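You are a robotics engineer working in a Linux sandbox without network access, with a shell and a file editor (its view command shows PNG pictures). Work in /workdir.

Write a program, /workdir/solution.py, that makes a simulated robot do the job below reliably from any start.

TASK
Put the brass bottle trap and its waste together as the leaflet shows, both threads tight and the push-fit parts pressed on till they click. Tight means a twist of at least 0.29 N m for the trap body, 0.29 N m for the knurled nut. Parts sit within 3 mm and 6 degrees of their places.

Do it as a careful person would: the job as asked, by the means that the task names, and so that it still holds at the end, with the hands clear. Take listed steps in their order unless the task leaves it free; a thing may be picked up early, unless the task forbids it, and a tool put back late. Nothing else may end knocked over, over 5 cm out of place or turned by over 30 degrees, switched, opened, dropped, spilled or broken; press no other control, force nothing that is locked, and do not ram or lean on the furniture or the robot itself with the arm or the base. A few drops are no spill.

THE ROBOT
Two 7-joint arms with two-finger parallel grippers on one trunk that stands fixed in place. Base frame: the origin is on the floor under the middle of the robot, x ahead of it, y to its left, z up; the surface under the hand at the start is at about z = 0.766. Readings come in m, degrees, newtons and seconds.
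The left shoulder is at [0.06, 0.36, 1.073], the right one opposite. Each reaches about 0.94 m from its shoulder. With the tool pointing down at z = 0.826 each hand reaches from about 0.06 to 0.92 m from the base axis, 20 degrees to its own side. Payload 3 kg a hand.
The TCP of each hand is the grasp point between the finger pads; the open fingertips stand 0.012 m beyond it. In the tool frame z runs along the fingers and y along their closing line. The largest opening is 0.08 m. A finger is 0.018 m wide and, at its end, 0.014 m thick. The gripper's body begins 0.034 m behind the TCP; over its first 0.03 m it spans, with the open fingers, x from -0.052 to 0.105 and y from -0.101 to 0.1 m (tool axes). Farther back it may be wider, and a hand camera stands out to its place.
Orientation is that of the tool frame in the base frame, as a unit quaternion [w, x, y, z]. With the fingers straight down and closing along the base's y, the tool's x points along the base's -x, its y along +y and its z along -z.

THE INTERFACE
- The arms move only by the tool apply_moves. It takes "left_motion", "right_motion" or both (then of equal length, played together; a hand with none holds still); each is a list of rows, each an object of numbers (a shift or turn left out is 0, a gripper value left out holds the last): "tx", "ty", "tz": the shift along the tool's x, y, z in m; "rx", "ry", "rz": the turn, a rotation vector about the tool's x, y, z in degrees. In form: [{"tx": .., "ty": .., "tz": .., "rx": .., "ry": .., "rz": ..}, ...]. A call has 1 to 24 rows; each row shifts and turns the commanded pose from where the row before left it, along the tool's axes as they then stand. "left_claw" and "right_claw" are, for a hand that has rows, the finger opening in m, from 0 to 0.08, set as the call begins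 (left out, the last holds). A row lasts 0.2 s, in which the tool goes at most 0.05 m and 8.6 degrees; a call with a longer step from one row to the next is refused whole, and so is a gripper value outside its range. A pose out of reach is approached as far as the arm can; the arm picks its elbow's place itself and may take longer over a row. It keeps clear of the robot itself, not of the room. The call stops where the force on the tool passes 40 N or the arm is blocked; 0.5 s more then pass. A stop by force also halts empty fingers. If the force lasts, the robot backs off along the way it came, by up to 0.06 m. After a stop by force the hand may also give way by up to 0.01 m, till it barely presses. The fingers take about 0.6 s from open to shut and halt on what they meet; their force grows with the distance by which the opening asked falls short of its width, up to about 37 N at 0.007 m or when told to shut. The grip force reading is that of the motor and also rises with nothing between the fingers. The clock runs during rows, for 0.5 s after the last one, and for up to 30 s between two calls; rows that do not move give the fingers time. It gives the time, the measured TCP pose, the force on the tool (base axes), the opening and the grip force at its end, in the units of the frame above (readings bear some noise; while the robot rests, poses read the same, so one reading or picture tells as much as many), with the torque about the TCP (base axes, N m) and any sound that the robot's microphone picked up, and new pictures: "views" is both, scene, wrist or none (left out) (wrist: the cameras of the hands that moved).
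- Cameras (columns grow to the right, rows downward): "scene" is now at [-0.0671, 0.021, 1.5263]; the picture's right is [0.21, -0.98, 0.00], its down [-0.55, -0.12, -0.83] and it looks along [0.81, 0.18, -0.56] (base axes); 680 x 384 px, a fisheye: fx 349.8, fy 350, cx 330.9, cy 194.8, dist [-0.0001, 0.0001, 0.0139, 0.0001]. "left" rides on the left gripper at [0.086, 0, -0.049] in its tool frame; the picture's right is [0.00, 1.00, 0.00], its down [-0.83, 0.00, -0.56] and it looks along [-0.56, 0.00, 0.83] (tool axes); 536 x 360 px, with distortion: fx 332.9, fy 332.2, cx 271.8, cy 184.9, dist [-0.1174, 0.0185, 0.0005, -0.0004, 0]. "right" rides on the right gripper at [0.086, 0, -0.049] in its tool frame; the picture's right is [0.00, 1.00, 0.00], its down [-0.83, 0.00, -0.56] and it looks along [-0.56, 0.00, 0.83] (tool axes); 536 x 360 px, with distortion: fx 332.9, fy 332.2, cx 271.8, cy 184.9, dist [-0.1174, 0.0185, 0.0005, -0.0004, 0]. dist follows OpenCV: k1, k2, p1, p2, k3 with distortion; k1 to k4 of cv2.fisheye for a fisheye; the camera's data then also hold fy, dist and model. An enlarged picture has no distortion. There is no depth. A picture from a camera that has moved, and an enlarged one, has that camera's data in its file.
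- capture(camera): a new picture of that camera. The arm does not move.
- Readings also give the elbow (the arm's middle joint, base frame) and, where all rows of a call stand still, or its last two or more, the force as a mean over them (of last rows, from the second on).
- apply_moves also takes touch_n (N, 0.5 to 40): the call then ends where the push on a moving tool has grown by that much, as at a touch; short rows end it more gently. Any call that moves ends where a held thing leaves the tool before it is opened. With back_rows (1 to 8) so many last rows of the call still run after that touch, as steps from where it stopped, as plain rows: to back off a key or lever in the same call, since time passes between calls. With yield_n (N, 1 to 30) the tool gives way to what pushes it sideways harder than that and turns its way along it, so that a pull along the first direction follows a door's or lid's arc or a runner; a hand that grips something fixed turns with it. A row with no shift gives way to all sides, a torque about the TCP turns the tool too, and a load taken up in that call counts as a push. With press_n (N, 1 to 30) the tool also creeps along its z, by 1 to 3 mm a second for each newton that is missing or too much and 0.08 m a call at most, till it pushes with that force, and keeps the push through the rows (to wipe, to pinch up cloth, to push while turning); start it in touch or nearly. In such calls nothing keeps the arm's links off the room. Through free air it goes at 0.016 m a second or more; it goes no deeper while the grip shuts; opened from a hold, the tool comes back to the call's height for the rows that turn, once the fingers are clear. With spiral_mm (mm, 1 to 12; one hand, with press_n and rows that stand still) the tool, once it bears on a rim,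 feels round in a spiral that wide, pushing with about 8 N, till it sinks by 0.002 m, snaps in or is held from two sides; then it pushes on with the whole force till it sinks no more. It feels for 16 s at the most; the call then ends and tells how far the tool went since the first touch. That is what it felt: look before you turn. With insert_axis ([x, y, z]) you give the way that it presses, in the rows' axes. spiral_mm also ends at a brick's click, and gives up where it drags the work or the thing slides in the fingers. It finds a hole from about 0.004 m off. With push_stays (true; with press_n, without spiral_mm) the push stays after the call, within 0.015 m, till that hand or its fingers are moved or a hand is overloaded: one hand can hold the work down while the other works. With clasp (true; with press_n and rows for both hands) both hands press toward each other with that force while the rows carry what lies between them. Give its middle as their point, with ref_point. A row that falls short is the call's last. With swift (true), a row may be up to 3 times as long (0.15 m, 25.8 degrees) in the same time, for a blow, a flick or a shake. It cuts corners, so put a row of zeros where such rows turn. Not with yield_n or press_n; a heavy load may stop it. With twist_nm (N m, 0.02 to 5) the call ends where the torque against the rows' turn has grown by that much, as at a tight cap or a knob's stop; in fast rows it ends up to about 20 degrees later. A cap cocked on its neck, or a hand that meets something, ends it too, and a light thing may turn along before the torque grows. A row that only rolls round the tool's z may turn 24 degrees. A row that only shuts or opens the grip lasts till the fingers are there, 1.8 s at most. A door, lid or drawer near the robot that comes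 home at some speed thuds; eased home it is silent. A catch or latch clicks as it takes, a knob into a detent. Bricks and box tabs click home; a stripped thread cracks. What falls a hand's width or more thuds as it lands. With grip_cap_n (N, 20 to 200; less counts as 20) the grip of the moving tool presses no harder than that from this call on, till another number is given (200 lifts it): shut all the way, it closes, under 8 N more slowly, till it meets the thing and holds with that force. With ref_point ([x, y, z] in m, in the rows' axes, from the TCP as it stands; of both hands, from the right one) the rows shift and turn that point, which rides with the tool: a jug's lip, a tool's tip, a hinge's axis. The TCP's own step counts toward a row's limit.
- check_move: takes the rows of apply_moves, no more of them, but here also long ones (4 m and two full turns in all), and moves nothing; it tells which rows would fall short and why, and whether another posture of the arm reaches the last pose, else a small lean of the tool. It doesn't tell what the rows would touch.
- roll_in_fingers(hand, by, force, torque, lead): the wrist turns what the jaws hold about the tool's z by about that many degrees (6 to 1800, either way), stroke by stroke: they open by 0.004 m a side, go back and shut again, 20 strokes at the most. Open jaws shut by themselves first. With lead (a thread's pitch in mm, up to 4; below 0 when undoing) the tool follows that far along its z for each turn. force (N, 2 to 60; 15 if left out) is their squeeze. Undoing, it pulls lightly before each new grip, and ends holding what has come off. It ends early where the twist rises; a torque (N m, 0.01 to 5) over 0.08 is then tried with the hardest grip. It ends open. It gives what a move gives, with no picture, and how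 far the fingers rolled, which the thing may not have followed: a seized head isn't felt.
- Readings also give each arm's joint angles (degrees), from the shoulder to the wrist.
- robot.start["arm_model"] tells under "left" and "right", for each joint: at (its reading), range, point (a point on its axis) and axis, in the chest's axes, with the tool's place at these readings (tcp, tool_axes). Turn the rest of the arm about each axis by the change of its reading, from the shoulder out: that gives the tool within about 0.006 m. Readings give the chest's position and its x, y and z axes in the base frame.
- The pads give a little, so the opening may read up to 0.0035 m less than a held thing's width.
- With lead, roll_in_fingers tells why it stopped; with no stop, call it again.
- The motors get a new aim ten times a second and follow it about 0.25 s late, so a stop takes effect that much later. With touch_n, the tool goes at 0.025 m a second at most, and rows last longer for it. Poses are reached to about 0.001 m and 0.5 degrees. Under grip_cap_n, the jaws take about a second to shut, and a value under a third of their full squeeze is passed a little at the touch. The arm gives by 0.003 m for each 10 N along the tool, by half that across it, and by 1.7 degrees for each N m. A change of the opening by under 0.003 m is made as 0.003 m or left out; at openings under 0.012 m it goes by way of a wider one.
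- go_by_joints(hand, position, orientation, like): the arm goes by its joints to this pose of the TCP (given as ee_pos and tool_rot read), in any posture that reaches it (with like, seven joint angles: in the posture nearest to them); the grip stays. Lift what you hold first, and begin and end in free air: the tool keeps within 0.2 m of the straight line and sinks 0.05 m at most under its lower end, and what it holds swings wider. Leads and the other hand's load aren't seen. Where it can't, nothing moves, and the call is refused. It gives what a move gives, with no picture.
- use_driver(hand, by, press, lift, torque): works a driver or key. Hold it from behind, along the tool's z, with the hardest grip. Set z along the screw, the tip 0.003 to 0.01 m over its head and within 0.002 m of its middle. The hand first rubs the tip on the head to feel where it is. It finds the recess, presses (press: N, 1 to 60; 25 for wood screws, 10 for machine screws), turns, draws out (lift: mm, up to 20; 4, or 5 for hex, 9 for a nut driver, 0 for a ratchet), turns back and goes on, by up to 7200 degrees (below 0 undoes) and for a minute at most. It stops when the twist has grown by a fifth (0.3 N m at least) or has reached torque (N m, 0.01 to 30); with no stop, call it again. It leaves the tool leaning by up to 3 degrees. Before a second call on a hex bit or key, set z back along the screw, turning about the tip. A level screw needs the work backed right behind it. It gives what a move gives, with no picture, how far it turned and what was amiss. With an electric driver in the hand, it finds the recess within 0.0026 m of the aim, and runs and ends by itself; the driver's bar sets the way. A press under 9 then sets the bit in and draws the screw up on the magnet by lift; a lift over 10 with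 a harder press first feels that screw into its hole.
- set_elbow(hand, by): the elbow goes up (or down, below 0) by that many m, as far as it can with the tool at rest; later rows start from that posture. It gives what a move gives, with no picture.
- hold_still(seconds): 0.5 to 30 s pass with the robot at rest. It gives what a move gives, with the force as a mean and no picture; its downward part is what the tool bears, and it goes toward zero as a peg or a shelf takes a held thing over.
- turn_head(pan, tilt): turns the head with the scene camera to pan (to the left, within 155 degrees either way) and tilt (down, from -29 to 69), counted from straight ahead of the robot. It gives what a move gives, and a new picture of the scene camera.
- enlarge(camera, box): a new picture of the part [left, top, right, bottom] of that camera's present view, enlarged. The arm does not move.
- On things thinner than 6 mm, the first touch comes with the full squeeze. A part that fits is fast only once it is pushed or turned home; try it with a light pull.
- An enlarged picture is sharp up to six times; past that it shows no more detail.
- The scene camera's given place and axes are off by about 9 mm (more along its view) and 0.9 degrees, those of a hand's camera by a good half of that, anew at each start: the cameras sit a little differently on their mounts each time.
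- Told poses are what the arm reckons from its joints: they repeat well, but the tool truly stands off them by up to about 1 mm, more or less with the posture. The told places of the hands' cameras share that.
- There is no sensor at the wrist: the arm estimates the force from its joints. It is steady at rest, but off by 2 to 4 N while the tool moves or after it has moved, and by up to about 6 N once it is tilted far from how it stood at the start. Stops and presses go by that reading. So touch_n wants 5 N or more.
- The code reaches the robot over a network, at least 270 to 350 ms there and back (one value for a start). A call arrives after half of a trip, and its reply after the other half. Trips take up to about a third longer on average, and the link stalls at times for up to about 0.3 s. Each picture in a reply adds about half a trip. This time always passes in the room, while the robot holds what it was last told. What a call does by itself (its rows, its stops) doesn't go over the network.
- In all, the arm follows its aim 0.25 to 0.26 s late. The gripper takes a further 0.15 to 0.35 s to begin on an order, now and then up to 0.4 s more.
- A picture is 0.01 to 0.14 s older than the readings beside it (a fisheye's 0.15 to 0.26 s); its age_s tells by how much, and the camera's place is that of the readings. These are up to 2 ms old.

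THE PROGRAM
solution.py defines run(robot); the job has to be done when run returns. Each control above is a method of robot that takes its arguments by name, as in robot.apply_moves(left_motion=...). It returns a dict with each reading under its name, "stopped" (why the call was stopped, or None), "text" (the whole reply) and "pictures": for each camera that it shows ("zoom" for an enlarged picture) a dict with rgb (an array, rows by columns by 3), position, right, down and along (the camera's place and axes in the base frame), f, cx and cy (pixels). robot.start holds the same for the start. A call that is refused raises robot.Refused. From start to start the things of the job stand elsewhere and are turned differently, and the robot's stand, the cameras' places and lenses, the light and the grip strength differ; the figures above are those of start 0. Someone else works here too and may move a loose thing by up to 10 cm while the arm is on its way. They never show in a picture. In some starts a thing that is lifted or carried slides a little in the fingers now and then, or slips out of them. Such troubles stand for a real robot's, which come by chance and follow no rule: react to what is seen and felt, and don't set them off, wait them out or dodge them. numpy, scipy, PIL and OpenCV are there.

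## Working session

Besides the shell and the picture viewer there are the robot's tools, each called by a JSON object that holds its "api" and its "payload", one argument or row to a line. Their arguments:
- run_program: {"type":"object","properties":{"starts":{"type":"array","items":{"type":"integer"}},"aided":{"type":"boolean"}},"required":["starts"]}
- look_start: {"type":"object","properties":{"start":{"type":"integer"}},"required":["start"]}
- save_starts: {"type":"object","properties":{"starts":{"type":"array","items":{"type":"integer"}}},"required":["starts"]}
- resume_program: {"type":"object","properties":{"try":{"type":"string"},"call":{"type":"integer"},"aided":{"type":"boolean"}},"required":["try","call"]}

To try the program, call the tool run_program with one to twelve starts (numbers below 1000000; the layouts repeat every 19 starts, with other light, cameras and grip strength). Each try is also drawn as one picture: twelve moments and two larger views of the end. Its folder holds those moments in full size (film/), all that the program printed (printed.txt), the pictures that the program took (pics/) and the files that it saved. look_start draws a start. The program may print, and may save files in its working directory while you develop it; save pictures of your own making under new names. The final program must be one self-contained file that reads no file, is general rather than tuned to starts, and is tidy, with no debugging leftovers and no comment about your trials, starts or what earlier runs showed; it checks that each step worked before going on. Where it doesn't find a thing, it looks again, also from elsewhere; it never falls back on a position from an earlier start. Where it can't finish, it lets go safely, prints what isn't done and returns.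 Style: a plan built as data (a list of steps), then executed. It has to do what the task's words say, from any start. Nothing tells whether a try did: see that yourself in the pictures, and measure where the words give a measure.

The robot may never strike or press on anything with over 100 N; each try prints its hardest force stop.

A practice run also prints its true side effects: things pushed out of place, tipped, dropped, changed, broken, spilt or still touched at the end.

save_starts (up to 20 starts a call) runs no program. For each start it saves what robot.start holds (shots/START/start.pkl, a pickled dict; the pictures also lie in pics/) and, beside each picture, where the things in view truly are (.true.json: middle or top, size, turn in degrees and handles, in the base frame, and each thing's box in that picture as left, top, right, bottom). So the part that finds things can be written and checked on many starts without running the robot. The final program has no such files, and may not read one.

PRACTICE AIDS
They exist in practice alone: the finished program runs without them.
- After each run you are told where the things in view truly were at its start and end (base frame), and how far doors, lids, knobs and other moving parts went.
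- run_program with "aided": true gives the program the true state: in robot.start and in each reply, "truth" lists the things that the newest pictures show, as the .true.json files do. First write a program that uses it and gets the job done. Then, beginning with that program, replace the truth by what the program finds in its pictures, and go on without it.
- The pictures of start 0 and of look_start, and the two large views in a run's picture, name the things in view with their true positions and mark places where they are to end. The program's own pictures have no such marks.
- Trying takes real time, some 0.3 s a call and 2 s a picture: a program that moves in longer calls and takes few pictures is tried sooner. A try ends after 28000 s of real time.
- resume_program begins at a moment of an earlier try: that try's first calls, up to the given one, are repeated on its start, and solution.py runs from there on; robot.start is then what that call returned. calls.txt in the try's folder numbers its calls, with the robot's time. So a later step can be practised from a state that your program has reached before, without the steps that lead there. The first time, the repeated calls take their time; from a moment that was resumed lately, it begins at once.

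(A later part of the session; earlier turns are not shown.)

```bash
cd /workdir; cut -c1-220 runs/016_start10/printed.txt | head -260
```

```text
 l 1.9 [0.3602, 0.4002, 1.0793] e [0.2, 0.2, -0.7] [-0.3, -0.2, -0.0] F [-0.4, -0.3, -0.3] M [0.02, 0.04, -0.09] w 0.08  
 r 4.3 [0.3601, -0.3699, 1.0789] e [0.1, 0.1, -1.1] [0.1, -0.2, -0.1] F [-0.7, -0.5, -1.1] M [-0.06, 0.04, 0.01] w 0.08  
B [0.583 0.075] ['stopped', 'text', 'clock', 'left_ee_pos', 'left_tool_rot', 'left_wrist_force', 'left_moment', 'left_gripper_width', 'left_grip_force', 'left_joint angles', 'left_elbow', 'right_ee_pos', 'right_tool_rot'
 l 10.8 [0.5824, 0.0742, 0.9393] e [-0.6, -0.5, -0.7] [-0.2, -0.0, -0.0] F [1.3, 0.0, -1.7] M [-0.03, 0.03, -0.1] w 0.08  
 l 15.2 [0.5827, 0.0745, 0.9402] e [-0.3, -0.2, 0.2] [0.1, 0.1, -0.0] F [-0.6, 0.7, -0.7] M [-0.04, -0.04, -0.08] w 0.08  
 l 18.3 [0.5329, 0.0746, 0.9895] e [-0.1, -0.1, -0.5] [-0.1, 0.0, -0.0] F [0.7, 0.8, -1.7] M [0.01, 0.02, -0.19] w 0.08  
 l 20.6 [0.5825, 0.0749, 0.8946] e [-0.5, 0.2, -0.4] [-0.1, 0.1, -0.0] F [-0.6, 0.7, -1.4] M [-0.16, -0.09, -0.09] w 0.08  
 l 22.9 [0.5825, 0.0743, 0.8775] e [-0.5, -0.4, -0.5] [-0.1, 0.1, 0.1] F [0.1, 0.8, -0.4] M [-0.06, 0.08, -0.08] w 0.0302  
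rim l 25.9 [0.5823, 0.0742, 0.871] e [-0.7, -0.5, 0.0] [-0.1, 0.1, 0.1] F [0.2, 0.3, 0.1] M [-0.01, 0.09, -0.06] w 0.0302 row 11 (left hand): the force on the tool changed by as much as was asked; the  
 l 27.1 [0.5828, 0.0746, 0.9496] e [-0.2, -0.1, -0.4] [-0.1, 0.1, 0.1] F [-0.1, 1.1, -1.4] M [-0.24, 0.11, -0.24] w 0.0302  
 l 28.8 [0.5276, 0.2094, 0.9497] e [-0.4, -0.3, -0.3] [-0.3, 0.0, 0.0] F [0.2, -1.0, -0.2] M [0.08, 0.1, -0.24] w 0.0161  
 l 30.2 [0.528, 0.2096, 0.8805] e [0.0, -0.1, -0.0] [-0.1, 0.1, 0.1] F [-0.5, 1.2, -0.7] M [-0.05, 0.15, -0.26] w 0.0161  
 l 31.8 [0.5277, 0.1854, 0.8206] e [-0.3, -0.7, 0.1] [-0.1, 0.1, 0.1] F [-0.3, 1.0, -0.7] M [-0.02, 0.08, -0.25] w 0.0161  
down l 35.4 [0.5276, 0.1852, 0.799] e [-0.4, -0.9, 0.0] [-0.1, 0.1, 0.1] F [-0.1, 0.3, -0.2] M [-0.05, 0.15, -0.06] w 0.0161 row 14 (left hand): the force on the tool changed by as much as was asked; the  
grip l 37.0 [0.5276, 0.1853, 0.799] e [-0.4, -0.8, 0.0] [-0.1, 0.1, 0.1] F [-0.3, 0.6, -0.1] M [-0.06, 0.12, -0.05] w 0.0049  
lift l 38.6 [0.5273, 0.1858, 0.9054] e [-0.7, -0.3, 0.4] [-0.1, 0.1, 0.1] F [0.5, 0.7, -2.3] M [0.04, 0.26, -0.26] w 0.0049  
 l 40.4 [0.5825, 0.0491, 0.9051] e [-0.1, -1.2, 0.1] [-0.1, 0.1, 0.1] F [0.3, 0.7, -1.2] M [-0.06, 0.21, -0.16] w 0.0049  
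 l 41.6 [0.5822, 0.0499, 0.9027] e [-0.4, -0.4, -0.3] [-0.1, 0.1, 0.1] F [-0.8, 1.1, -0.8] M [-0.14, 0.04, -0.11] w 0.0049  
 l 43.5 [0.5822, 0.0497, 0.8753] e [-0.4, -0.6, -0.7] [-0.1, 0.1, 0.1] F [0.5, -0.3, 0.6] M [0.08, 0.16, -0.11] w 0.0049  
neck l 46.5 [0.5827, 0.0496, 0.8711] e [0.1, -0.7, 0.0] [-0.1, 0.1, 0.1] F [0.1, 0.5, 0.0] M [0.0, 0.12, -0.02] w 0.0049 row 11 (left hand): the force on the tool changed by as much as was asked; the  
open l 47.9 [0.5823, 0.0498, 0.8711] e [-0.3, -0.5, 0.0] [-0.1, 0.1, 0.1] F [0.8, 0.7, 0.2] M [0.04, 0.11, -0.02] w 0.0139  
 l 49.3 [0.5816, 0.0498, 0.9413] e [-1.0, -0.5, 0.2] [-0.2, 0.1, 0.1] F [0.5, 0.6, -1.2] M [-0.17, 0.13, -0.07] w 0.0139  
TRUTH [('black seal', [0.582, 0.074, 0.853], -88.0, 21, [0.837, 0.869])]
 l 51.5 [0.6825, 0.2384, 0.941] e [-0.5, -0.8, -0.1] [-0.1, 0.1, -0.1] F [-0.7, -0.9, 0.1] M [0.29, -0.01, -0.05] w 0.0598  
 l 52.8 [0.6827, 0.2387, 0.9207] e [-0.3, -0.5, -0.8] [0.0, 0.0, 0.0] F [-1.2, 1.0, -0.3] M [0.02, 0.06, 0.0] w 0.0598  
 l 54.4 [0.6825, 0.2384, 0.8618] e [-0.5, -0.8, 0.3] [0.0, 0.0, 0.0] F [-0.1, 0.4, 0.8] M [-0.11, 0.06, -0.1] w 0.0598  
down l 56.2 [0.6827, 0.239, 0.8413] e [-0.3, -0.2, -0.2] [0.0, 0.0, 0.0] F [0.4, -0.2, 0.1] M [-0.04, 0.15, -0.15] w 0.0598  
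grip l 58.1 [0.6827, 0.2392, 0.8414] e [-0.3, 0.0, -0.1] [0.1, -0.0, 0.1] F [0.4, 1.7, 0.7] M [0.05, 0.16, -0.15] w 0.04  
lift l 59.7 [0.6824, 0.2387, 0.9539] e [-0.6, -0.5, -1.1] [-0.0, 0.1, 0.1] F [-0.6, 0.4, -5.6] M [0.03, 0.2, -0.14] w 0.04  
 l 61.9 [0.5825, 0.0744, 0.9552] e [-0.2, -0.3, 0.2] [-0.0, -0.0, 0.1] F [-0.3, 0.0, -4.1] M [0.14, -0.03, 0.01] w 0.04  
 l 63.1 [0.5824, 0.0743, 0.9547] e [-0.3, -0.4, -0.3] [-0.0, -0.0, 0.1] F [-0.6, 0.5, -4.2] M [0.05, -0.03, 0.01] w 0.04  
 l 65.0 [0.5829, 0.0752, 0.9285] e [0.2, 0.5, 0.5] [0.1, -0.2, 0.1] F [1.2, 1.5, -3.0] M [0.21, 0.11, 0.0] w 0.04  
 l 67.0 [0.5827, 0.0741, 0.9279] e [0.0, -0.6, -0.1] [-0.1, 0.1, -0.2] F [0.6, 0.6, -4.4] M [0.05, -0.04, -0.1] w 0.04  
touch l 68.8 [0.583, 0.0737, 0.9276] e [0.3, -1.0, 0.0] [-0.0, -0.2, 0.0] F [0.4, 0.3, -2.8] M [0.07, -0.08, -0.11] w 0.04 row 5 (left hand): the force on the tool changed by as much as was asked; the c 
turn0 l 73.4 [0.5836, 0.0736, 0.9273] e [0.3, -1.0, 0.5] [0.1, -0.1, 0.3] F [-0.2, 1.6, -3.2] M [-0.33, 0.06, -0.04] w 0.04  
total 119.74274978395925
TRUTH [('trap body', [0.571, 0.082, 0.894], 150.0, 2, [0.86, 0.929])]
 l 77.5 [0.5838, 0.0739, 0.9273] e [0.5, -0.7, 0.5] [-0.1, -0.1, 0.5] F [0.2, 0.5, -1.5] M [-0.07, 0.07, 0.06] w 0.0501  
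 l 78.9 [0.5833, 0.0743, 0.928] e [0.3, -0.4, 1.2] [-0.1, 0.1, 0.3] F [-0.2, 0.7, -1.0] M [0.04, 0.08, -0.2] w 0.0501  
grip l 81.0 [0.5833, 0.074, 0.9275] e [0.3, -0.7, 0.7] [0.2, 0.0, -0.0] F [0.8, 0.7, 0.1] M [-0.01, 0.17, -0.19] w 0.0408  
turn1 l 87.8 [0.5837, 0.0736, 0.9271] e [0.7, -1.1, 1.3] [-0.1, 0.4, 0.1] F [0.2, -0.1, 0.3] M [0.03, 0.23, 0.05] w 0.0407  
total 359.6415350096438
TRUTH [('trap body', [0.584, 0.059, 0.892], -90.0, 1, [0.858, 0.926])]
 l 92.6 [0.5834, 0.0737, 0.9272] e [0.4, -1.0, 1.4] [-0.0, 0.2, 0.0] F [0.8, 1.5, -1.6] M [-0.23, 0.24, -0.03] w 0.0507  
 l 94.0 [0.5835, 0.0744, 0.9275] e [0.5, -0.3, 1.7] [0.0, 0.0, 0.2] F [1.0, 0.0, 0.1] M [0.0, 0.26, -0.15] w 0.0507  
grip l 95.9 [0.5831, 0.0742, 0.9275] e [0.1, -0.5, 1.7] [-0.0, 0.2, -0.1] F [0.3, -0.7, -0.2] M [0.1, 0.17, -0.14] w 0.0403  
turn2 l 101.5 [0.5835, 0.0754, 0.9261] e [0.5, 0.7, 1.3] [-0.0, -0.2, -0.1] F [-0.5, 2.7, -0.6] M [-0.06, -0.03, -0.12] w 0.0403  
total 599.7393122021333
TRUTH [('trap body', [0.597, 0.083, 0.884], 30.0, 0, [0.851, 0.917])]
 l 105.5 [0.5829, 0.0737, 0.9276] e [-0.1, -1.0, 2.8] [-0.1, -0.1, 0.1] F [0.1, -0.2, -0.2] M [-0.07, 0.0, -0.19] w 0.0503  
 l 106.9 [0.5833, 0.0737, 0.9275] e [0.3, -1.0, 2.7] [-0.1, -0.1, 0.1] F [0.8, -0.5, -1.0] M [0.14, 0.24, -0.21] w 0.0503  
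grip l 108.8 [0.5834, 0.0737, 0.9275] e [0.4, -1.0, 2.7] [-0.1, -0.1, -0.1] F [0.8, -0.5, -1.2] M [0.08, 0.28, -0.21] w 0.04  
turn3 l 115.7 [0.5835, 0.0756, 0.9263] e [0.5, 0.9, 2.5] [-0.1, 0.2, -0.1] F [0.2, 2.9, 0.7] M [0.0, 0.0, -0.07] w 0.04  
total 839.8369484298057
TRUTH [('trap body', [0.57, 0.083, 0.882], 150.0, 0, [0.849, 0.915])]
open l 117.3 [0.584, 0.0741, 0.9276] e [1.0, -0.6, 3.8] [-0.1, 0.1, -0.3] F [-0.5, 0.2, -0.7] M [0.03, -0.02, -0.17] w 0.0501  
 l 121.1 [0.5832, 0.074, 0.9277] e [0.2, -0.7, 3.9] [-0.1, 0.0, 0.3] F [-0.8, -0.2, -0.5] M [0.17, -0.16, -0.13] w 0.0501  
roll l 124.6 [0.5832, 0.0741, 0.9281] e [0.0, 0.0, 0.0] [0.0, 0.0, 0.0] F [0.5, 0.0, -1.2] M [-0.07, 0.11, -0.11] w 0.0 e shut, and hold nothing ['fingers rolled: 0.0', 'strokes: 0', 'stopped: the jaws are shut, and hold
, -0.09]
right_moment: [-0.11, -0.18, 0.03]
right_gripper_width: 0.08
right_grip_force: 0.1
right_joint angles: [5.0, -47.5, -6.2, 158.3, -4.9, 69.0, 2.7]
right_elbow: [-0.1161, -0.3841, 1.347]
chest position: [0.0, -0.0001, 1.0733]
chest axes: [[1.0, 0.0, 0.0], [0.0, 1.0, 0.0], [0.0, 0.0, 1.0]]
head pan, tilt: [0.0, 48.1]
fingers rolled: 0.0
strokes: 0
stopped: the jaws are shut, and hold nothing
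TRUTH [('trap body', [0.57, 0.082, 0.882], 150.0, 0, [0.849, 0.915])]
roll l 127.4 [0.5832, 0.0741, 0.9281] e [0.0, 0.0, 0.0] [0.0, 0.0, 0.0] F [0.4, -0.1, -1.2] M [-0.05, 0.09, -0.11] w 0.0 e shut, and hold nothing ['fingers rolled: 0.0', 'strokes: 0', 'stopped: the jaws are shut, and hol
5, -0.09]
right_moment: [-0.1, -0.17, 0.05]
right_gripper_width: 0.08
right_grip_force: 0.0
right_joint angles: [5.0, -47.5, -6.2, 158.3, -4.9, 69.0, 2.7]
right_elbow: [-0.1161, -0.3841, 1.347]
chest position: [0.0, -0.0001, 1.0733]
chest axes: [[1.0, 0.0, 0.0], [0.0, 1.0, 0.0], [0.0, 0.0, 1.0]]
head pan, tilt: [0.0, 48.1]
fingers rolled: 0.0
strokes: 0
stopped: the jaws are shut, and hold nothing
TRUTH [('trap body', [0.57, 0.082, 0.882], 150.0, 0, [0.849, 0.915])]
open l 129.4 [0.5832, 0.0741, 0.9281] e [0.0, 0.0, 0.0] [0.0, 0.0, 0.0] F [0.4, -0.1, -1.1] M [-0.05, 0.12, -0.12] w 0.0504  
 l 130.8 [0.5833, 0.074, 0.9983] e [0.1, -0.1, 0.2] [-0.1, 0.1, -0.0] F [-0.3, 0.9, -1.6] M [0.09, -0.01, -0.18] w 0.0504  
TRUTH [('trap body', [0.57, 0.082, 0.882], 150.0, 0, [0.849, 0.915])]
 l 132.3 [0.5833, 0.0739, 0.9982] e [0.1, -0.2, 0.1] [0.0, 0.1, 0.1] F [-0.4, 0.8, -1.6] M [0.09, 0.0, -0.19] w 0.0504  
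 l 134.9 [0.6335, 0.1939, 1.0] e [0.5, -0.8, -0.0] [-0.2, -0.2, 0.2] F [-0.1, -0.9, -1.0] M [0.18, -0.04, -0.06] w 0.0504  
 l 136.3 [0.7581, 0.1839, 1.0] e [0.1, -0.8, -0.0] [-0.1, 0.3, 0.0] F [-0.5, 0.4, -0.8] M [-0.04, -0.17, -0.3] w 0.0504  
 l 137.7 [0.7578, 0.1834, 0.9469] e [-0.2, -1.3, -0.1] [-0.1, -0.1, -0.1] F [-0.7, 0.1, 0.6] M [0.08, 0.18, -0.13] w 0.0504  
 l 139.4 [0.758, 0.1834, 0.8872] e [-0.0, -1.3, 0.2] [0.0, -0.1, -0.0] F [0.4, 0.4, -0.9] M [0.03, 0.01, -0.25] w 0.0504  
down l 140.9 [0.7579, 0.1832, 0.8795] e [-0.1, -1.5, 0.0] [0.0, 0.0, 0.1] F [0.3, -0.6, -2.1] M [0.06, 0.05, -0.14] w 0.0504 row 4 (left hand): the force on the tool changed by as much as was asked; the c 
grip l 142.8 [0.7578, 0.1831, 0.8797] e [-0.2, -1.6, 0.2] [0.1, -0.0, 0.1] F [0.3, -0.4, -2.3] M [0.1, 0.03, -0.12] w 0.0315  
lift l 145.0 [0.7578, 0.1833, 1.0347] e [-0.2, -1.4, -0.3] [0.0, 0.0, 0.1] F [-0.2, 0.0, -3.9] M [0.04, 0.04, -0.06] w 0.0315  
 l 147.2 [0.5836, 0.0731, 1.0353] e [0.8, 0.0, 0.3] [-0.0, 0.2, 0.2] F [0.4, -0.8, -3.0] M [0.26, 0.2, -0.25] w 0.0315  
 l 148.4 [0.5831, 0.0719, 1.0469] e [0.3, -1.2, 0.2] [-0.1, 0.2, 0.0] F [-0.6, 0.9, -3.0] M [0.03, 0.13, -0.29] w 0.0315  
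 l 150.4 [0.5829, 0.0726, 1.0202] e [0.1, -0.5, 0.5] [-0.1, 0.0, 0.0] F [0.7, 0.2, -1.8] M [0.17, 0.25, -0.14] w 0.0315  
tube l 155.6 [0.5837, 0.073, 0.9753] e [0.9, -0.1, 0.0] [0.0, 0.0, 0.1] F [0.4, 0.9, -0.6] M [0.25, 0.02, -0.07] w 0.0315 row 22 (left hand): the force on the tool changed by as much as was asked; the  
tube push l 159.4 [0.5838, 0.0735, 0.9751] e [1.0, 0.4, 0.0] [-0.4, -0.3, 0.1] F [1.0, 0.0, -1.3] M [0.27, -0.23, -0.07] w 0.0313 row 15 (left hand): the force on the tool changed by as much as was asked; the  
open l 160.8 [0.5824, 0.0724, 0.9754] e [-0.4, -0.7, 0.3] [-0.4, 0.1, 0.1] F [-0.4, -0.2, -1.1] M [0.26, 0.05, -0.1] w 0.0503  
 l 162.2 [0.5832, 0.073, 1.0453] e [0.4, -0.1, 0.2] [0.1, -0.0, -0.0] F [-0.7, -1.1, -0.7] M [0.18, 0.05, -0.16] w 0.0503  
TRUTH [('inlet tube', [0.583, 0.074, 0.926], -89.0, 0, [0.871, 0.981])]
 l 164.6 [0.5827, 0.175, 1.0399] e [-0.3, 0.3, -0.1] [-0.0, -0.0, -0.0] F [0.8, -0.2, -1.1] M [0.06, 0.23, -0.19] w 0.0503  
 l 165.8 [0.6052, 0.2189, 1.0404] e [0.2, -0.8, 0.4] [-0.1, 0.0, -0.1] F [-0.4, -0.7, 0.2] M [0.17, 0.06, -0.19] w 0.0503  
 l 167.7 [0.6048, 0.219, 0.8753] e [-0.2, -0.7, -0.2] [-0.0, -0.0, 0.0] F [0.1, 0.3, -1.0] M [-0.17, 0.19, -0.1] w 0.0503  
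 l 170.1 [0.6052, 0.2194, 0.8164] e [0.2, -0.3, 0.9] [-0.0, -0.0, -0.1] F [-0.2, 1.5, -0.8] M [-0.23, 0.08, -0.31] w 0.0503  
down l 171.7 [0.6051, 0.2198, 0.7965] e [0.1, 0.1, 1.0] [0.1, -0.1, 0.0] F [0.2, -0.1, -1.2] M [0.16, 0.11, -0.07] w 0.0503  
grip l 173.1 [0.6049, 0.2197, 0.7964] e [-0.1, 0.0, 0.9] [0.0, 0.0, 0.0] F [0.2, 0.0, -1.2] M [0.14, 0.14, -0.06] w 0.0382  
lift l 175.6 [0.6052, 0.2196, 1.0261] e [0.2, -0.1, 1.1] [0.0, -0.1, -0.0] F [0.2, -0.3, -0.8] M [0.1, 0.13, -0.19] w 0.0382  
 l 177.4 [0.5834, 0.0746, 1.0258] e [0.5, -0.1, 0.8] [0.1, -0.1, 0.0] F [1.2, 0.6, -1.6] M [-0.18, 0.14, -0.07] w 0.0382  
 l 178.6 [0.5825, 0.0751, 1.022] e [-0.4, 0.4, 0.6] [0.0, -0.1, -0.0] F [0.0, 0.5, 0.2] M [-0.15, 0.05, 0.02] w 0.0382  
 l 180.5 [0.5826, 0.0749, 0.995] e [-0.3, 0.2, 0.6] [-0.0, -0.1, -0.1] F [-0.1, -0.5, -0.5] M [0.13, 0.21, 0.02] w 0.0382  
blue l 186.1 [0.5825, 0.0747, 0.9466] e [-0.4, -0.0, 0.2] [-0.0, -0.0, -0.1] F [0.4, 0.1, -0.3] M [0.16, -0.02, 0.06] w 0.0382  
open l 187.3 [0.5825, 0.0748, 0.9466] e [-0.4, 0.1, 0.2] [0.1, -0.0, -0.1] F [0.2, 0.3, -0.3] M [0.16, 0.01, 0.02] w 0.0523  
 l 188.9 [0.5826, 0.0746, 1.0469] e [-0.3, -0.1, 0.5] [0.0, -0.1, -0.0] F [0.1, 0.9, -1.1] M [0.05, 0.16, -0.05] w 0.0523  
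TRUTH [('inlet tube', [0.583, 0.074, 0.926], -89.0, 0, [0.871, 0.981]), ('blue washer', [0.583, 0.074, 0.919], -90.0, 0, [0.915, 0.922])]
 l 192.0 [0.3601, 0.4002, 1.08] e [0.1, 0.2, -0.0] [-0.2, -0.1, -0.1] F [0.3, -1.4, -0.4] M [0.19, -0.06, -0.11] w 0.08  
 r 194.4 [0.5829, -0.1155, 0.9994] e [-0.1, -0.2, -0.6] [-0.1, 0.1, 0.0] F [-1.8, 0.7, -0.2] M [-0.16, -0.21, -0.16] w 0.08  
 r 195.9 [0.6206, -0.1161, 0.9994] e [0.6, -0.8, -0.6] [0.0, 0.0, -0.0] F [-0.2, -0.2, 0.2] M [-0.13, -0.06, -0.04] w 0.065  
 r 197.5 [0.6202, -0.1163, 0.8698] e [0.2, -1.0, -0.7] [0.0, 0.0, -0.0] F [-0.8, 0.2, 0.4] M [-0.23, -0.14, -0.03] w 0.065  
 r 199.2 [0.6208, -0.1163, 0.8092] e [0.8, -1.0, -1.3] [0.0, 0.1, -0.0] F [0.0, -0.1, -0.2] M [-0.05, -0.05, 0.0] w 0.065  
down r 201.0 [0.6205, -0.1165, 0.7895] e [0.5, -1.2, -1.0] [0.0, 0.0, -0.0] F [0.3, -0.5, 0.5] M [0.03, 0.03, 0.06] w 0.065  
grip r 202.9 [0.6203, -0.1165, 0.7896] e [0.3, -1.2, -0.9] [0.0, 0.0, -0.0] F [0.1, -0.4, 0.1] M [0.06, 0.0, 0.05] w 0.0489  
lift r 205.3 [0.6204, -0.1164, 1.029] e [0.4, -1.1, -1.0] [0.0, 0.1, -0.0] F [-1.1, 0.6, -1.5] M [-0.17, -0.15, -0.01] w 0.0489  
 r 207.5 [0.5843, 0.0724, 1.0282] e [1.0, -1.1, -1.8] [0.0, 0.0, -0.1] F [-2.0, -1.1, -1.9] M [0.07, -0.17, -0.11] w 0.0489  
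 r 208.7 [0.5844, 0.0729, 1.0217] e [1.1, -0.6, -0.9] [0.0, 0.0, 0.0] F [-1.8, -1.0, -1.9] M [0.13, -0.21, -0.05] w 0.0489  
 r 210.6 [0.5843, 0.0728, 0.9946] e [1.0, -0.7, -1.0] [0.0, 0.0, 0.0] F [-1.8, 0.0, -1.9] M [0.06, -0.17, 0.05] w 0.0489  
nut r 216.3 [0.5839, 0.0731, 0.9474] e [0.6, -0.4, -0.2] [0.0, 0.0, 0.0] F [-1.4, 2.0, 0.2] M [-0.12, -0.22, 0.03] w 0.0489  
open r 217.5 [0.5838, 0.0731, 0.9474] e [0.5, -0.4, -0.2] [-0.0, -0.1, -0.0] F [-1.3, 1.9, 1.9] M [-0.14, -0.21, 0.04] w 0.0649  
 r 219.1 [0.5843, 0.0724, 1.0467] e [1.0, -1.1, -0.9] [0.0, 0.0, 0.0] F [-0.2, -0.8, 0.0] M [0.09, -0.05, -0.03] w 0.0649  
TRUTH [('blue washer', [0.583, 0.074, 0.919], -90.0, 0, [0.915, 0.922]), ('knurled nut', [0.583, 0.074, 0.922], -90.0, 0, [0.912, 0.931])]
 r 222.9 [0.36, -0.3705, 1.0785] e [0.0, -0.5, -1.5] [0.1, -0.1, 0.0] F [-0.7, -0.2, 0.0] M [0.01, -0.06, -0.02] w 0.08  
gj l 226.9 [0.5856, 0.0774, 1.0304] e [0.3, -0.0, 0.4] [0.0, 0.0, -0.1] F [-0.4, 2.4, -2.0] M [-0.16, 0.23, 0.11] w 0.08  
   q [43.8, 34.2, -40.9, 93.1, 66.7, 108.8, 42.1]
 l 228.4 [0.5857, 0.078, 0.9902] e [0.4, 0.6, 0.2] [-0.0, -0.0, -0.0] F [-0.7, 1.3, -0.9] M [-0.05, -0.12, -0.08] w 0.0699  
side l 232.0 [0.5855, 0.078, 0.9204] e [0.2, 0.6, -0.6] [0.0, 0.0, -0.1] F [-1.2, 1.8, -1.3] M [-0.13, 0.09, 0.22] w 0.0699  
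TRUTH [('trap body', [0.57, 0.082, 0.882], 150.0, 0, [0.849, 0.915]), ('knurled nut', [0.583, 0.074, 0.922], -90.0, 0, [0.912, 0.931])]
back l 236.1 [0.5799, 0.0764, 0.9215] e [-0.0, -0.1, 0.5] [0.1, 0.3, -0.0] F [-0.7, 0.0, -1.5] M [0.1, -0.26, -0.18] w 0.0699  
 l 237.1 [0.5809, 0.0773, 0.9206] e [1.0, 0.8, -0.4] [0.1, -0.2, 0.1] F [-1.1, -1.2, -1.8] M [0.09, -0.29, -0.08] w 0.0699  
grip l 239.0 [0.5804, 0.076, 0.9206] e [0.5, -0.5, -0.4] [0.1, -0.1, -0.1] F [-1.0, -2.0, -0.7] M [0.05, -0.12, -0.24] w 0.0494  
   q [95.7, 33.2, -64.0, 131.6, 163.1, 31.5, 43.1]
nut0 l 242.2 [0.5851, 0.0765, 0.9206] e [-0.2, -0.9, 0.5] [-0.3, -0.2, -0.1] F [-2.7, -2.9, -0.5] M [-0.32, -0.06, 0.15] w 0.0494  
total 99.86860854305004
open l 244.3 [0.5851, 0.0765, 0.9206] e [-0.2, -0.9, 0.5] [-0.3, -0.2, -0.1] F [-1.9, 1.8, -1.4] M [-0.31, -0.05, 0.14] w 0.0705  
TRUTH [('trap body', [0.577, 0.089, 0.882], 115.0, 0, [0.849, 0.915]), ('knurled nut', [0.583, 0.075, 0.921], 170.0, 0, [0.912, 0.931])]
back l 248.0 [0.58, 0.0769, 0.9199] e [0.1, 0.4, -0.2] [0.0, -0.1, 0.0] F [0.0, -0.7, -1.8] M [0.29, -0.08, -0.13] w 0.0705  
 l 249.0 [0.5804, 0.0774, 0.921] e [0.5, 0.9, 0.4] [-0.1, -0.2, 0.1] F [-0.4, 0.7, -0.6] M [0.24, 0.01, -0.23] w 0.0705  
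grip l 251.3 [0.5803, 0.0764, 0.9211] e [0.4, -0.1, 0.5] [-0.0, -0.3, 0.0] F [-0.2, -1.6, -1.1] M [0.24, 0.02, -0.23] w 0.0489  
   q [95.2, 32.5, -63.6, 131.6, 163.6, 31.4, 42.1]
nut1 l 254.6 [0.5854, 0.0768, 0.9214] e [0.1, -0.6, 1.7] [-0.1, -0.1, -0.1] F [-3.8, 0.1, 2.2] M [-0.2, -0.04, 0.16] w 0.0489  
total 199.95321396941225
open l 256.0 [0.5857, 0.0777, 0.9198] e [0.4, 0.3, 0.1] [-0.1, -0.2, -0.0] F [-1.4, 2.5, -0.8] M [-0.22, 0.01, 0.24] w 0.0699  
back l 259.3 [0.58, 0.0769, 0.9198] e [0.1, 0.4, 0.1] [-0.2, -0.3, 0.1] F [-0.9, 0.0, -1.9] M [0.06, -0.05, -0.26] w 0.0699  
 l 260.3 [0.5804, 0.0771, 0.92] e [0.5, 0.6, -0.2] [-0.2, -0.3, 0.1] F [-0.6, 0.2, -2.0] M [0.08, -0.03, -0.24] w 0.0699  
grip l 262.2 [0.5802, 0.0765, 0.9205] e [0.3, 0.0, 0.3] [-0.2, -0.3, -0.1] F [-3.4, -1.6, -0.8] M [0.16, 0.06, -0.23] w 0.0497  
   q [94.4, 31.9, -63.0, 131.6, 163.8, 31.5, 41.3]
nut2 l 265.4 [0.5856, 0.0769, 0.9207] e [0.3, -0.5, 1.4] [-0.1, -0.1, 0.0] F [-3.1, -0.3, 1.5] M [-0.21, 0.17, 0.16] w 0.0497  
total 299.84839864488134
open l 267.3 [0.5856, 0.0769, 0.9207] e [0.3, -0.5, 1.4] [-0.2, -0.1, 0.2] F [-1.1, 1.8, -2.2] M [-0.26, 0.21, 0.18] w 0.0696  
back l 270.5 [0.5805, 0.0772, 0.9201] e [0.6, 0.7, 0.8] [0.1, -0.0, 0.4] F [-1.0, 0.4, -1.3] M [0.15, -0.18, -0.21] w 0.0696  
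 l 271.5 [0.5805, 0.077, 0.9202] e [0.6, 0.5, 0.4] [0.0, -0.1, 0.0] F [0.0, -1.2, -2.5] M [0.11, -0.17, -0.05] w 0.0696  
grip l 273.6 [0.5804, 0.0763, 0.9208] e [0.5, -0.2, 1.0] [0.1, 0.0, -0.3] F [-1.6, -2.8, -1.0] M [0.2, -0.14, -0.03] w 0.0489  
   q [93.9, 31.5, -62.5, 131.4, 163.5, 31.0, 41.0]
nut3 l 276.8 [0.5854, 0.0767, 0.9207] e [0.1, -0.7, 1.9] [-0.1, -0.2, -0.0] F [-4.1, 0.2, 2.9] M [-0.1, -0.04, -0.07] w 0.0489  
total 399.75695555420367
open l 278.6 [0.5854, 0.0768, 0.9207] e [0.1, -0.6, 1.9] [-0.1, -0.1, 0.1] F [-1.2, 2.2, -1.0] M [-0.17, 0.02, -0.05] w 0.0699  
TRUTH [('trap body', [0.599, 0.077, 0.881], 9.0, 0, [0.848, 0.914]), ('knurled nut', [0.583, 0.075, 0.92], -128.0, 0, [0.91, 0.929])]
back l 282.4 [0.5807, 0.0765, 0.9205] e [0.8, 0.0, 1.7] [-0.2, -0.2, 0.0] F [-1.2, 0.5, -2.5] M [0.03, -0.21, -0.29] w 0.0699  
 l 283.4 [0.5805, 0.0766, 0.9204] e [0.6, 0.1, 1.1] [-0.3, -0.1, -0.0] F [-0.6, -0.6, -2.9] M [0.07, -0.24, -0.25] w 0.0699  
grip l 285.3 [0.5805, 0.0765, 0.9204] e [0.6, 0.0, 1.1] [-0.3, -0.1, -0.0] F [-0.8, -0.5, -3.0] M [0.05, -0.23, -0.22] w 0.0495  
   q [93.9, 31.5, -62.5, 131.5, 163.9, 31.2, 41.0]
nut4 l 288.9 [0.5855, 0.0769, 0.9204] e [0.0, 0.0, 0.0] [0.0, 0.0, 0.0] F [-3.2, 1.5, -1.0] M [-0.26, 0.03, 0.2] w 0.0495 row 12 (left hand): the torque grew by the amount asked; the commanded pose is  
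total 499.49578260348767
open l 290.2 [0.5856, 0.0769, 0.9204] e [0.1, 0.0, 0.0] [0.0, 0.0, 0.0] F [-2.6, 1.6, -1.5] M [-0.25, 0.06, 0.21] w 0.0705  
TRUTH [('trap body', [0.597, 0.067, 0.881], -29.0, 0, [0.848, 0.914]), ('knurled nut', [0.583, 0.075, 0.919], 132.0, 0, [0.909, 0.928])]
grip l 292.6 [0.5856, 0.0769, 0.9204] e [0.1, 0.0, 0.0] [-0.0, -0.1, 0.1] F [-2.7, 1.7, -1.5] M [-0.27, 0.06, 0.23] w 0.0495  
fine l 294.0 [0.5856, 0.0768, 0.9204] e [0.0, -0.0, 0.0] [-0.1, -0.1, -0.3] F [-1.8, 1.8, -1.4] M [-0.21, 0.11, 0.15] w 0.0495  
fine l 295.4 [0.5857, 0.0768, 0.9204] e [0.1, 0.0, 0.0] [-0.1, -0.1, -0.1] F [-2.9, 2.2, -1.6] M [-0.21, 0.04, 0.17] w 0.0495  
fine l 296.8 [0.5858, 0.0767, 0.9203] e [0.1, 0.0, -0.1] [-0.2, -0.2, -0.2] F [-1.8, 1.9, -1.6] M [-0.28, 0.1, 0.11] w 0.0495  
fine l 298.2 [0.5858, 0.0766, 0.9203] e [0.1, -0.0, -0.1] [-0.2, -0.2, -0.2] F [-2.0, 2.9, -1.3] M [-0.22, 0.03, 0.18] w 0.0495  
fine l 299.6 [0.5859, 0.0766, 0.9203] e [0.1, 0.0, -0.1] [-0.2, -0.3, -0.0] F [-3.1, 1.8, -1.9] M [-0.25, -0.04, 0.18] w 0.0495  
fine l 301.1 [0.586, 0.0765, 0.9203] e [0.2, 0.0, -0.1] [-0.2, -0.2, -0.1] F [-1.7, 2.5, -0.7] M [-0.2, -0.07, 0.02] w 0.0495  
fine l 302.4 [0.586, 0.0764, 0.9203] e [0.1, -0.0, -0.1] [-0.3, -0.3, -0.0] F [-0.8, 2.6, -0.9] M [-0.18, -0.04, -0.03] w 0.0495  
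fine l 303.9 [0.5858, 0.0763, 0.9202] e [-0.1, -0.0, -0.2] [-0.2, -0.3, -0.1] F [-2.0, 2.3, -0.9] M [-0.16, -0.03, -0.03] w 0.0495  
open l 305.2 [0.5858, 0.0763, 0.9202] e [-0.1, -0.0, -0.2] [-0.2, -0.3, -0.1] F [-1.4, 1.4, -0.9] M [-0.15, -0.04, -0.03] w 0.0696  
TRUTH [('trap body', [0.597, 0.067, 0.881], -29.0, 0, [0.848, 0.914]), ('knurled nut', [0.583, 0.075, 0.919], 120.0, 0, [0.909, 0.928])]
 l 307.3 [0.5852, 0.0774, 0.9186] e [-0.1, -0.0, -0.3] [-0.2, 0.0, 0.1] F [0.1, 1.4, -0.9] M [-0.1, 0.03, -0.11] w 0.0696  
back l 310.6 [0.5803, 0.0766, 0.9185] e [0.4, 0.1, -0.4] [-0.3, 0.1, 0.0] F [-0.6, -0.8, -1.2] M [0.19, 0.02, -0.04] w 0.0696  
 l 311.6 [0.5806, 0.0769, 0.9185] e [0.7, 0.4, -0.4] [-0.3, 0.0, -0.1] F [-0.3, 0.3, -1.7] M [0.12, -0.04, -0.14] w 0.0696  
grip l 313.7 [0.5805, 0.0764, 0.9186] e [0.6, -0.1, -0.3] [-0.3, -0.0, -0.2] F [-0.3, -1.9, -1.9] M [0.07, -0.03, -0.14] w 0.0493  
   q [94.0, 32.0, -62.6, 131.5, 163.4, 31.6, 41.9]
nut5 l 316.9 [0.5854, 0.077, 0.9183] e [0.1, -0.4, 0.3] [0.1, 0.0, -0.2] F [-0.6, -2.5, -1.6] M [-0.1, 0.1, -0.02] w 0.0494  
total 599.7540451853747
open l 318.1 [0.5856, 0.0775, 0.9185] e [0.3, 0.1, 0.5] [0.1, 0.0, -0.2] F [-0.9, 1.2, -1.7] M [-0.09, 0.07, -0.05] w 0.0705  
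back l 321.4 [0.5797, 0.0769, 0.9177] e [-0.2, 0.4, -0.3] [-0.2, -0.2, -0.1] F [-0.3, 0.0, -0.7] M [0.05, 0.12, -0.12] w 0.0705  
 l 322.4 [0.58, 0.0769, 0.9178] e [0.1, 0.4, -0.7] [-0.2, -0.2, -0.1] F [-0.5, -0.3, -1.1] M [0.11, 0.04, -0.1] w 0.0705  
grip l 324.3 [0.5799, 0.0768, 0.9188] e [-0.0, 0.3, 0.3] [-0.2, -0.1, -0.1] F [-3.8, 0.2, -1.2] M [0.08, -0.01, -0.14] w 0.0493  
   q [94.2, 32.0, -62.7, 131.6, 163.7, 31.5, 41.5]
nut6 l 327.5 [0.5858, 0.0774, 0.9191] e [0.5, -0.0, 1.5] [-0.1, 0.1, 0.0] F [-3.0, 1.7, 1.7] M [-0.3, 0.0, 0.17] w 0.0493  
total 699.7685692373889
open l 329.1 [0.5857, 0.0775, 0.9179] e [0.4, 0.1, 0.3] [-0.1, 0.1, 0.0] F [-1.6, 0.5, -0.7] M [-0.07, -0.05, 0.08] w 0.0703  
TRUTH [('trap body', [0.58, 0.059, 0.881], -102.0, 0, [0.848, 0.914]), ('knurled nut', [0.583, 0.075, 0.918], -79.0, 0, [0.908, 0.927])]
back l 332.8 [0.5799, 0.0774, 0.9179] e [-0.0, 0.9, 0.3] [-0.4, 0.1, -0.1] F [-1.0, 0.0, -1.4] M [0.12, -0.19, -0.22] w 0.0703  
 l 333.8 [0.58, 0.0765, 0.9182] e [0.1, 0.0, 0.1] [-0.2, 0.1, -0.4] F [-0.6, -0.1, -1.4] M [0.14, -0.11, -0.2] w 0.0703  
grip l 335.7 [0.5809, 0.0762, 0.9179] e [1.0, -0.3, -0.2] [-0.3, 0.0, 0.1] F [0.5, -0.4, -1.4] M [0.1, -0.03, -0.29] w 0.0491  
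   q [94.0, 32.2, -62.5, 131.4, 163.7, 31.5, 41.8]
nut7 l 338.4 [0.584, 0.0775, 0.9181] e [0.0, 0.0, 0.0] [0.0, 0.0, 0.0] F [0.3, -0.7, -1.6] M [-0.21, -0.03, -0.14] w 0.0491 row 9 (left hand): the torque grew by the amount asked; the commanded pose is n 
total 767.6143160138391
open l 339.8 [0.5839, 0.0776, 0.918] e [-0.1, 0.1, -0.1] [0.0, 0.0, 0.0] F [-1.3, 1.0, -1.5] M [-0.26, -0.05, -0.13] w 0.0702  
TRUTH [('trap body', [0.572, 0.064, 0.881], -138.0, 0, [0.848, 0.914]), ('knurled nut', [0.583, 0.075, 0.917], -147.0, 0, [0.908, 0.927])]
grip l 342.2 [0.584, 0.0775, 0.9181] e [0.0, 0.0, 0.0] [-0.1, -0.0, -0.2] F [-1.2, 1.0, -1.6] M [-0.25, -0.06, -0.13] w 0.0491  
fine l 343.6 [0.5841, 0.0775, 0.9181] e [0.0, 0.0, 0.0] [-0.0, 0.0, -0.3] F [-2.6, 1.3, -1.1] M [-0.2, -0.12, -0.03] w 0.0491  
fine l 345.0 [0.5841, 0.0775, 0.9181] e [-0.0, 0.1, 0.0] [-0.0, -0.0, -0.0] F [-3.0, 1.4, -1.0] M [-0.2, -0.1, -0.04] w 0.0491  
fine l 346.4 [0.5842, 0.0774, 0.9181] e [-0.0, -0.0, 0.0] [-0.0, -0.1, -0.0] F [-1.1, 1.7, -1.9] M [-0.23, -0.08, -0.19] w 0.0491  
fine l 347.8 [0.5843, 0.0774, 0.9181] e [0.0, 0.0, 0.0] [-0.1, -0.0, -0.2] F [-0.9, 1.9, -1.7] M [-0.18, -0.08, -0.18] w 0.0491  
fine l 349.2 [0.5844, 0.0774, 0.918] e [0.0, 0.1, -0.1] [-0.1, -0.1, -0.0] F [-1.9, 1.2, -1.4] M [-0.13, -0.13, -0.13] w 0.0491  
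fine l 350.6 [0.5845, 0.0774, 0.918] e [0.1, 0.1, -0.1] [-0.1, -0.2, -0.0] F [-1.9, 1.8, -1.5] M [-0.12, -0.08, -0.1] w 0.0491  
fine l 352.0 [0.5845, 0.0773, 0.918] e [0.0, 0.0, -0.1] [-0.2, -0.2, -0.2] F [-1.5, 0.0, -2.1] M [-0.07, -0.07, -0.07] w 0.0491  
fine l 353.4 [0.5844, 0.0773, 0.9179] e [-0.2, 0.1, -0.2] [-0.1, -0.2, 0.2] F [-2.2, 0.5, -1.4] M [-0.05, -0.09, -0.1] w 0.0491  
open l 354.8 [0.5845, 0.0773, 0.9179] e [-0.1, 0.1, -0.2] [-0.2, -0.1, -0.3] F [-1.3, 0.8, -1.6] M [-0.1, -0.07, -0.13] w 0.0702  
TRUTH [('trap body', [0.572, 0.064, 0.881], -138.0, 0, [0.848, 0.914]), ('knurled nut', [0.584, 0.075, 0.917], -159.0, 0, [0.908, 0.927])]
 l 356.8 [0.5852, 0.0773, 0.9177] e [-0.1, -0.1, -0.1] [0.1, 0.1, -0.1] F [-1.4, 1.7, -1.4] M [-0.31, 0.03, 0.03] w 0.0702  
back l 360.0 [0.5796, 0.0773, 0.918] e [-0.3, 0.8, 0.2] [-0.1, 0.1, 0.3] F [0.0, 0.0, -1.1] M [0.11, -0.06, -0.11] w 0.0702  
 l 361.0 [0.5797, 0.0765, 0.9178] e [-0.2, 0.0, -0.0] [-0.0, 0.1, -0.1] F [-0.4, 0.7, -1.9] M [0.0, -0.16, -0.17] w 0.0702  
grip l 363.1 [0.5799, 0.0768, 0.9179] e [-0.0, 0.3, 0.1] [-0.1, 0.1, -0.1] F [-0.2, 1.2, -1.7] M [-0.03, -0.11, -0.21] w 0.0493  
   q [93.3, 31.3, -61.8, 131.5, 164.0, 31.1, 40.5]
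nut8 l 366.3 [0.586, 0.0775, 0.9179] e [0.7, 0.1, 1.0] [0.0, 0.1, -0.4] F [3.3, 0.7, 0.2] M [-0.26, 0.26, -0.02] w 0.0493  
total 868.0080181631972
open l 368.0 [0.5859, 0.0776, 0.9179] e [0.6, 0.2, 1.0] [0.0, 0.1, -0.4] F [-1.3, 2.4, -0.9] M [-0.16, 0.19, 0.1] w 0.0703  
back l 371.3 [0.5797, 0.0768, 0.9168] e [-0.2, 0.3, -0.1] [-0.1, -0.1, -0.2] F [-0.2, 1.0, -1.8] M [0.01, -0.12, -0.28] w 0.0703  
 l 372.3 [0.5799, 0.0768, 0.9179] e [-0.0, 0.3, 0.5] [-0.1, -0.1, -0.3] F [-0.1, 1.7, -1.6] M [0.04, -0.05, -0.35] w 0.0703  
grip l 374.2 [0.5799, 0.0768, 0.9178] e [-0.0, 0.3, 0.4] [-0.1, -0.1, -0.3] F [0.0, 1.9, -1.5] M [0.04, -0.06, -0.36] w 0.0491  
   q [94.1, 32.0, -62.6, 131.7, 163.5, 31.7, 41.4]
nut9 l 377.4 [0.5859, 0.0777, 0.9179] e [0.6, 0.3, 1.4] [-0.1, -0.1, -0.1] F [1.7, 0.5, 1.3] M [-0.38, -0.02, 0.08] w 0.0491  
total 968.017367852045
open l 379.3 [0.5858, 0.0778, 0.9178] e [0.5, 0.4, 1.3] [-0.1, -0.1, -0.1] F [-1.0, 1.5, -1.5] M [-0.23, -0.01, 0.03] w 0.0702  
TRUTH [('trap body', [0.57, 0.083, 0.88], 147.0, 0, [0.847, 0.913]), ('knurled nut', [0.583, 0.075, 0.916], 0.0, 0, [0.907, 0.926])]
back l 382.9 [0.5797, 0.0775, 0.917] e [-0.2, 1.0, 0.5] [-0.3, 0.0, -0.2] F [-0.3, 0.2, -1.8] M [0.24, -0.15, -0.18] w 0.0702  
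 l 383.9 [0.5797, 0.0769, 0.9169] e [-0.2, 0.4, -0.1] [-0.2, -0.1, -0.4] F [-0.4, 0.5, -1.4] M [0.23, -0.09, -0.21] w 0.0702  
grip l 385.8 [0.5798, 0.0767, 0.9176] e [-0.1, 0.2, 0.6] [-0.1, -0.1, -0.2] F [-0.2, -0.8, -0.7] M [0.35, -0.12, -0.1] w 0.0495  
   q [93.8, 31.9, -62.4, 131.7, 163.6, 31.7, 41.3]
nut10 l 389.0 [0.5858, 0.0775, 0.9175] e [0.5, 0.1, 1.5] [-0.1, 0.0, -0.3] F [0.2, 0.9, 0.8] M [-0.53, -0.01, 0.03] w 0.0495  
total 1068.3102245688933
open l 390.9 [0.5858, 0.0775, 0.9175] e [0.5, 0.1, 1.5] [-0.1, 0.0, -0.3] F [-2.5, 1.9, -2.2] M [-0.54, 0.04, 0.03] w 0.0696  
back l 394.2 [0.5796, 0.0764, 0.9163] e [-0.3, -0.1, 0.3] [-0.1, -0.1, -0.1] F [-0.4, -0.5, -2.6] M [0.18, -0.15, -0.36] w 0.0696  
 l 395.2 [0.5798, 0.0768, 0.9175] e [-0.1, 0.3, 1.0] [-0.1, -0.2, -0.2] F [-1.0, -0.7, -1.9] M [0.21, -0.16, -0.33] w 0.0696  
grip l 397.1 [0.5798, 0.0769, 0.9174] e [-0.1, 0.4, 0.9] [-0.1, -0.2, -0.2] F [-1.0, -0.9, -2.0] M [0.24, -0.14, -0.33] w 0.0489  
   q [94.3, 32.3, -62.7, 131.7, 163.8, 31.8, 41.5]
nut11 l 400.8 [0.5855, 0.0776, 0.9175] e [0.0, 0.0, 0.0] [0.0, 0.0, 0.0] F [-0.7, 1.2, -1.6] M [-0.19, 0.11, -0.02] w 0.0489 row 12 (left hand): the torque grew by the amount asked; the commanded pose is  
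total 1168.1983972006278
open l 402.1 [0.5855, 0.0776, 0.9175] e [0.0, 0.0, 0.0] [0.0, 0.0, 0.0] F [-1.8, 1.2, -1.6] M [-0.11, 0.1, -0.01] w 0.0699  
TRUTH [('trap body', [0.588, 0.09, 0.88], 74.0, 0, [0.847, 0.913]), ('knurled nut', [0.583, 0.075, 0.915], 161.0, 0, [0.906, 0.925])]
grip l 404.5 [0.5855, 0.0776, 0.9175] e [0.0, 0.0, 0.0] [0.0, 0.0, 0.0] F [-1.3, 1.5, -1.6] M [-0.21, 0.21, -0.07] w 0.0489  
fine l 405.9 [0.5856, 0.0775, 0.9175] e [0.0, -0.0, 0.0] [0.1, -0.0, -0.3] F [-1.2, 2.6, 0.1] M [-0.21, 0.21, -0.09] w 0.0489  
fine l 407.3 [0.5857, 0.0774, 0.9175] e [0.1, -0.1, 0.0] [0.1, -0.1, 0.2] F [-0.7, 3.5, -1.8] M [-0.34, 0.24, 0.08] w 0.0489  
fine l 408.7 [0.5858, 0.0773, 0.9175] e [0.1, -0.1, 0.0] [0.0, -0.1, -0.2] F [-1.7, 0.9, -0.9] M [0.05, 0.09, -0.15] w 0.0489  
fine l 410.1 [0.5858, 0.0773, 0.9175] e [0.0, -0.0, 0.0] [0.1, -0.1, -0.3] F [-2.1, 0.8, -0.2] M [-0.03, 0.03, -0.11] w 0.0489  
fine l 411.5 [0.5859, 0.0772, 0.9175] e [0.0, -0.0, 0.0] [0.1, -0.0, -0.3] F [-1.3, 2.2, -0.4] M [-0.13, 0.11, -0.12] w 0.0489  
```

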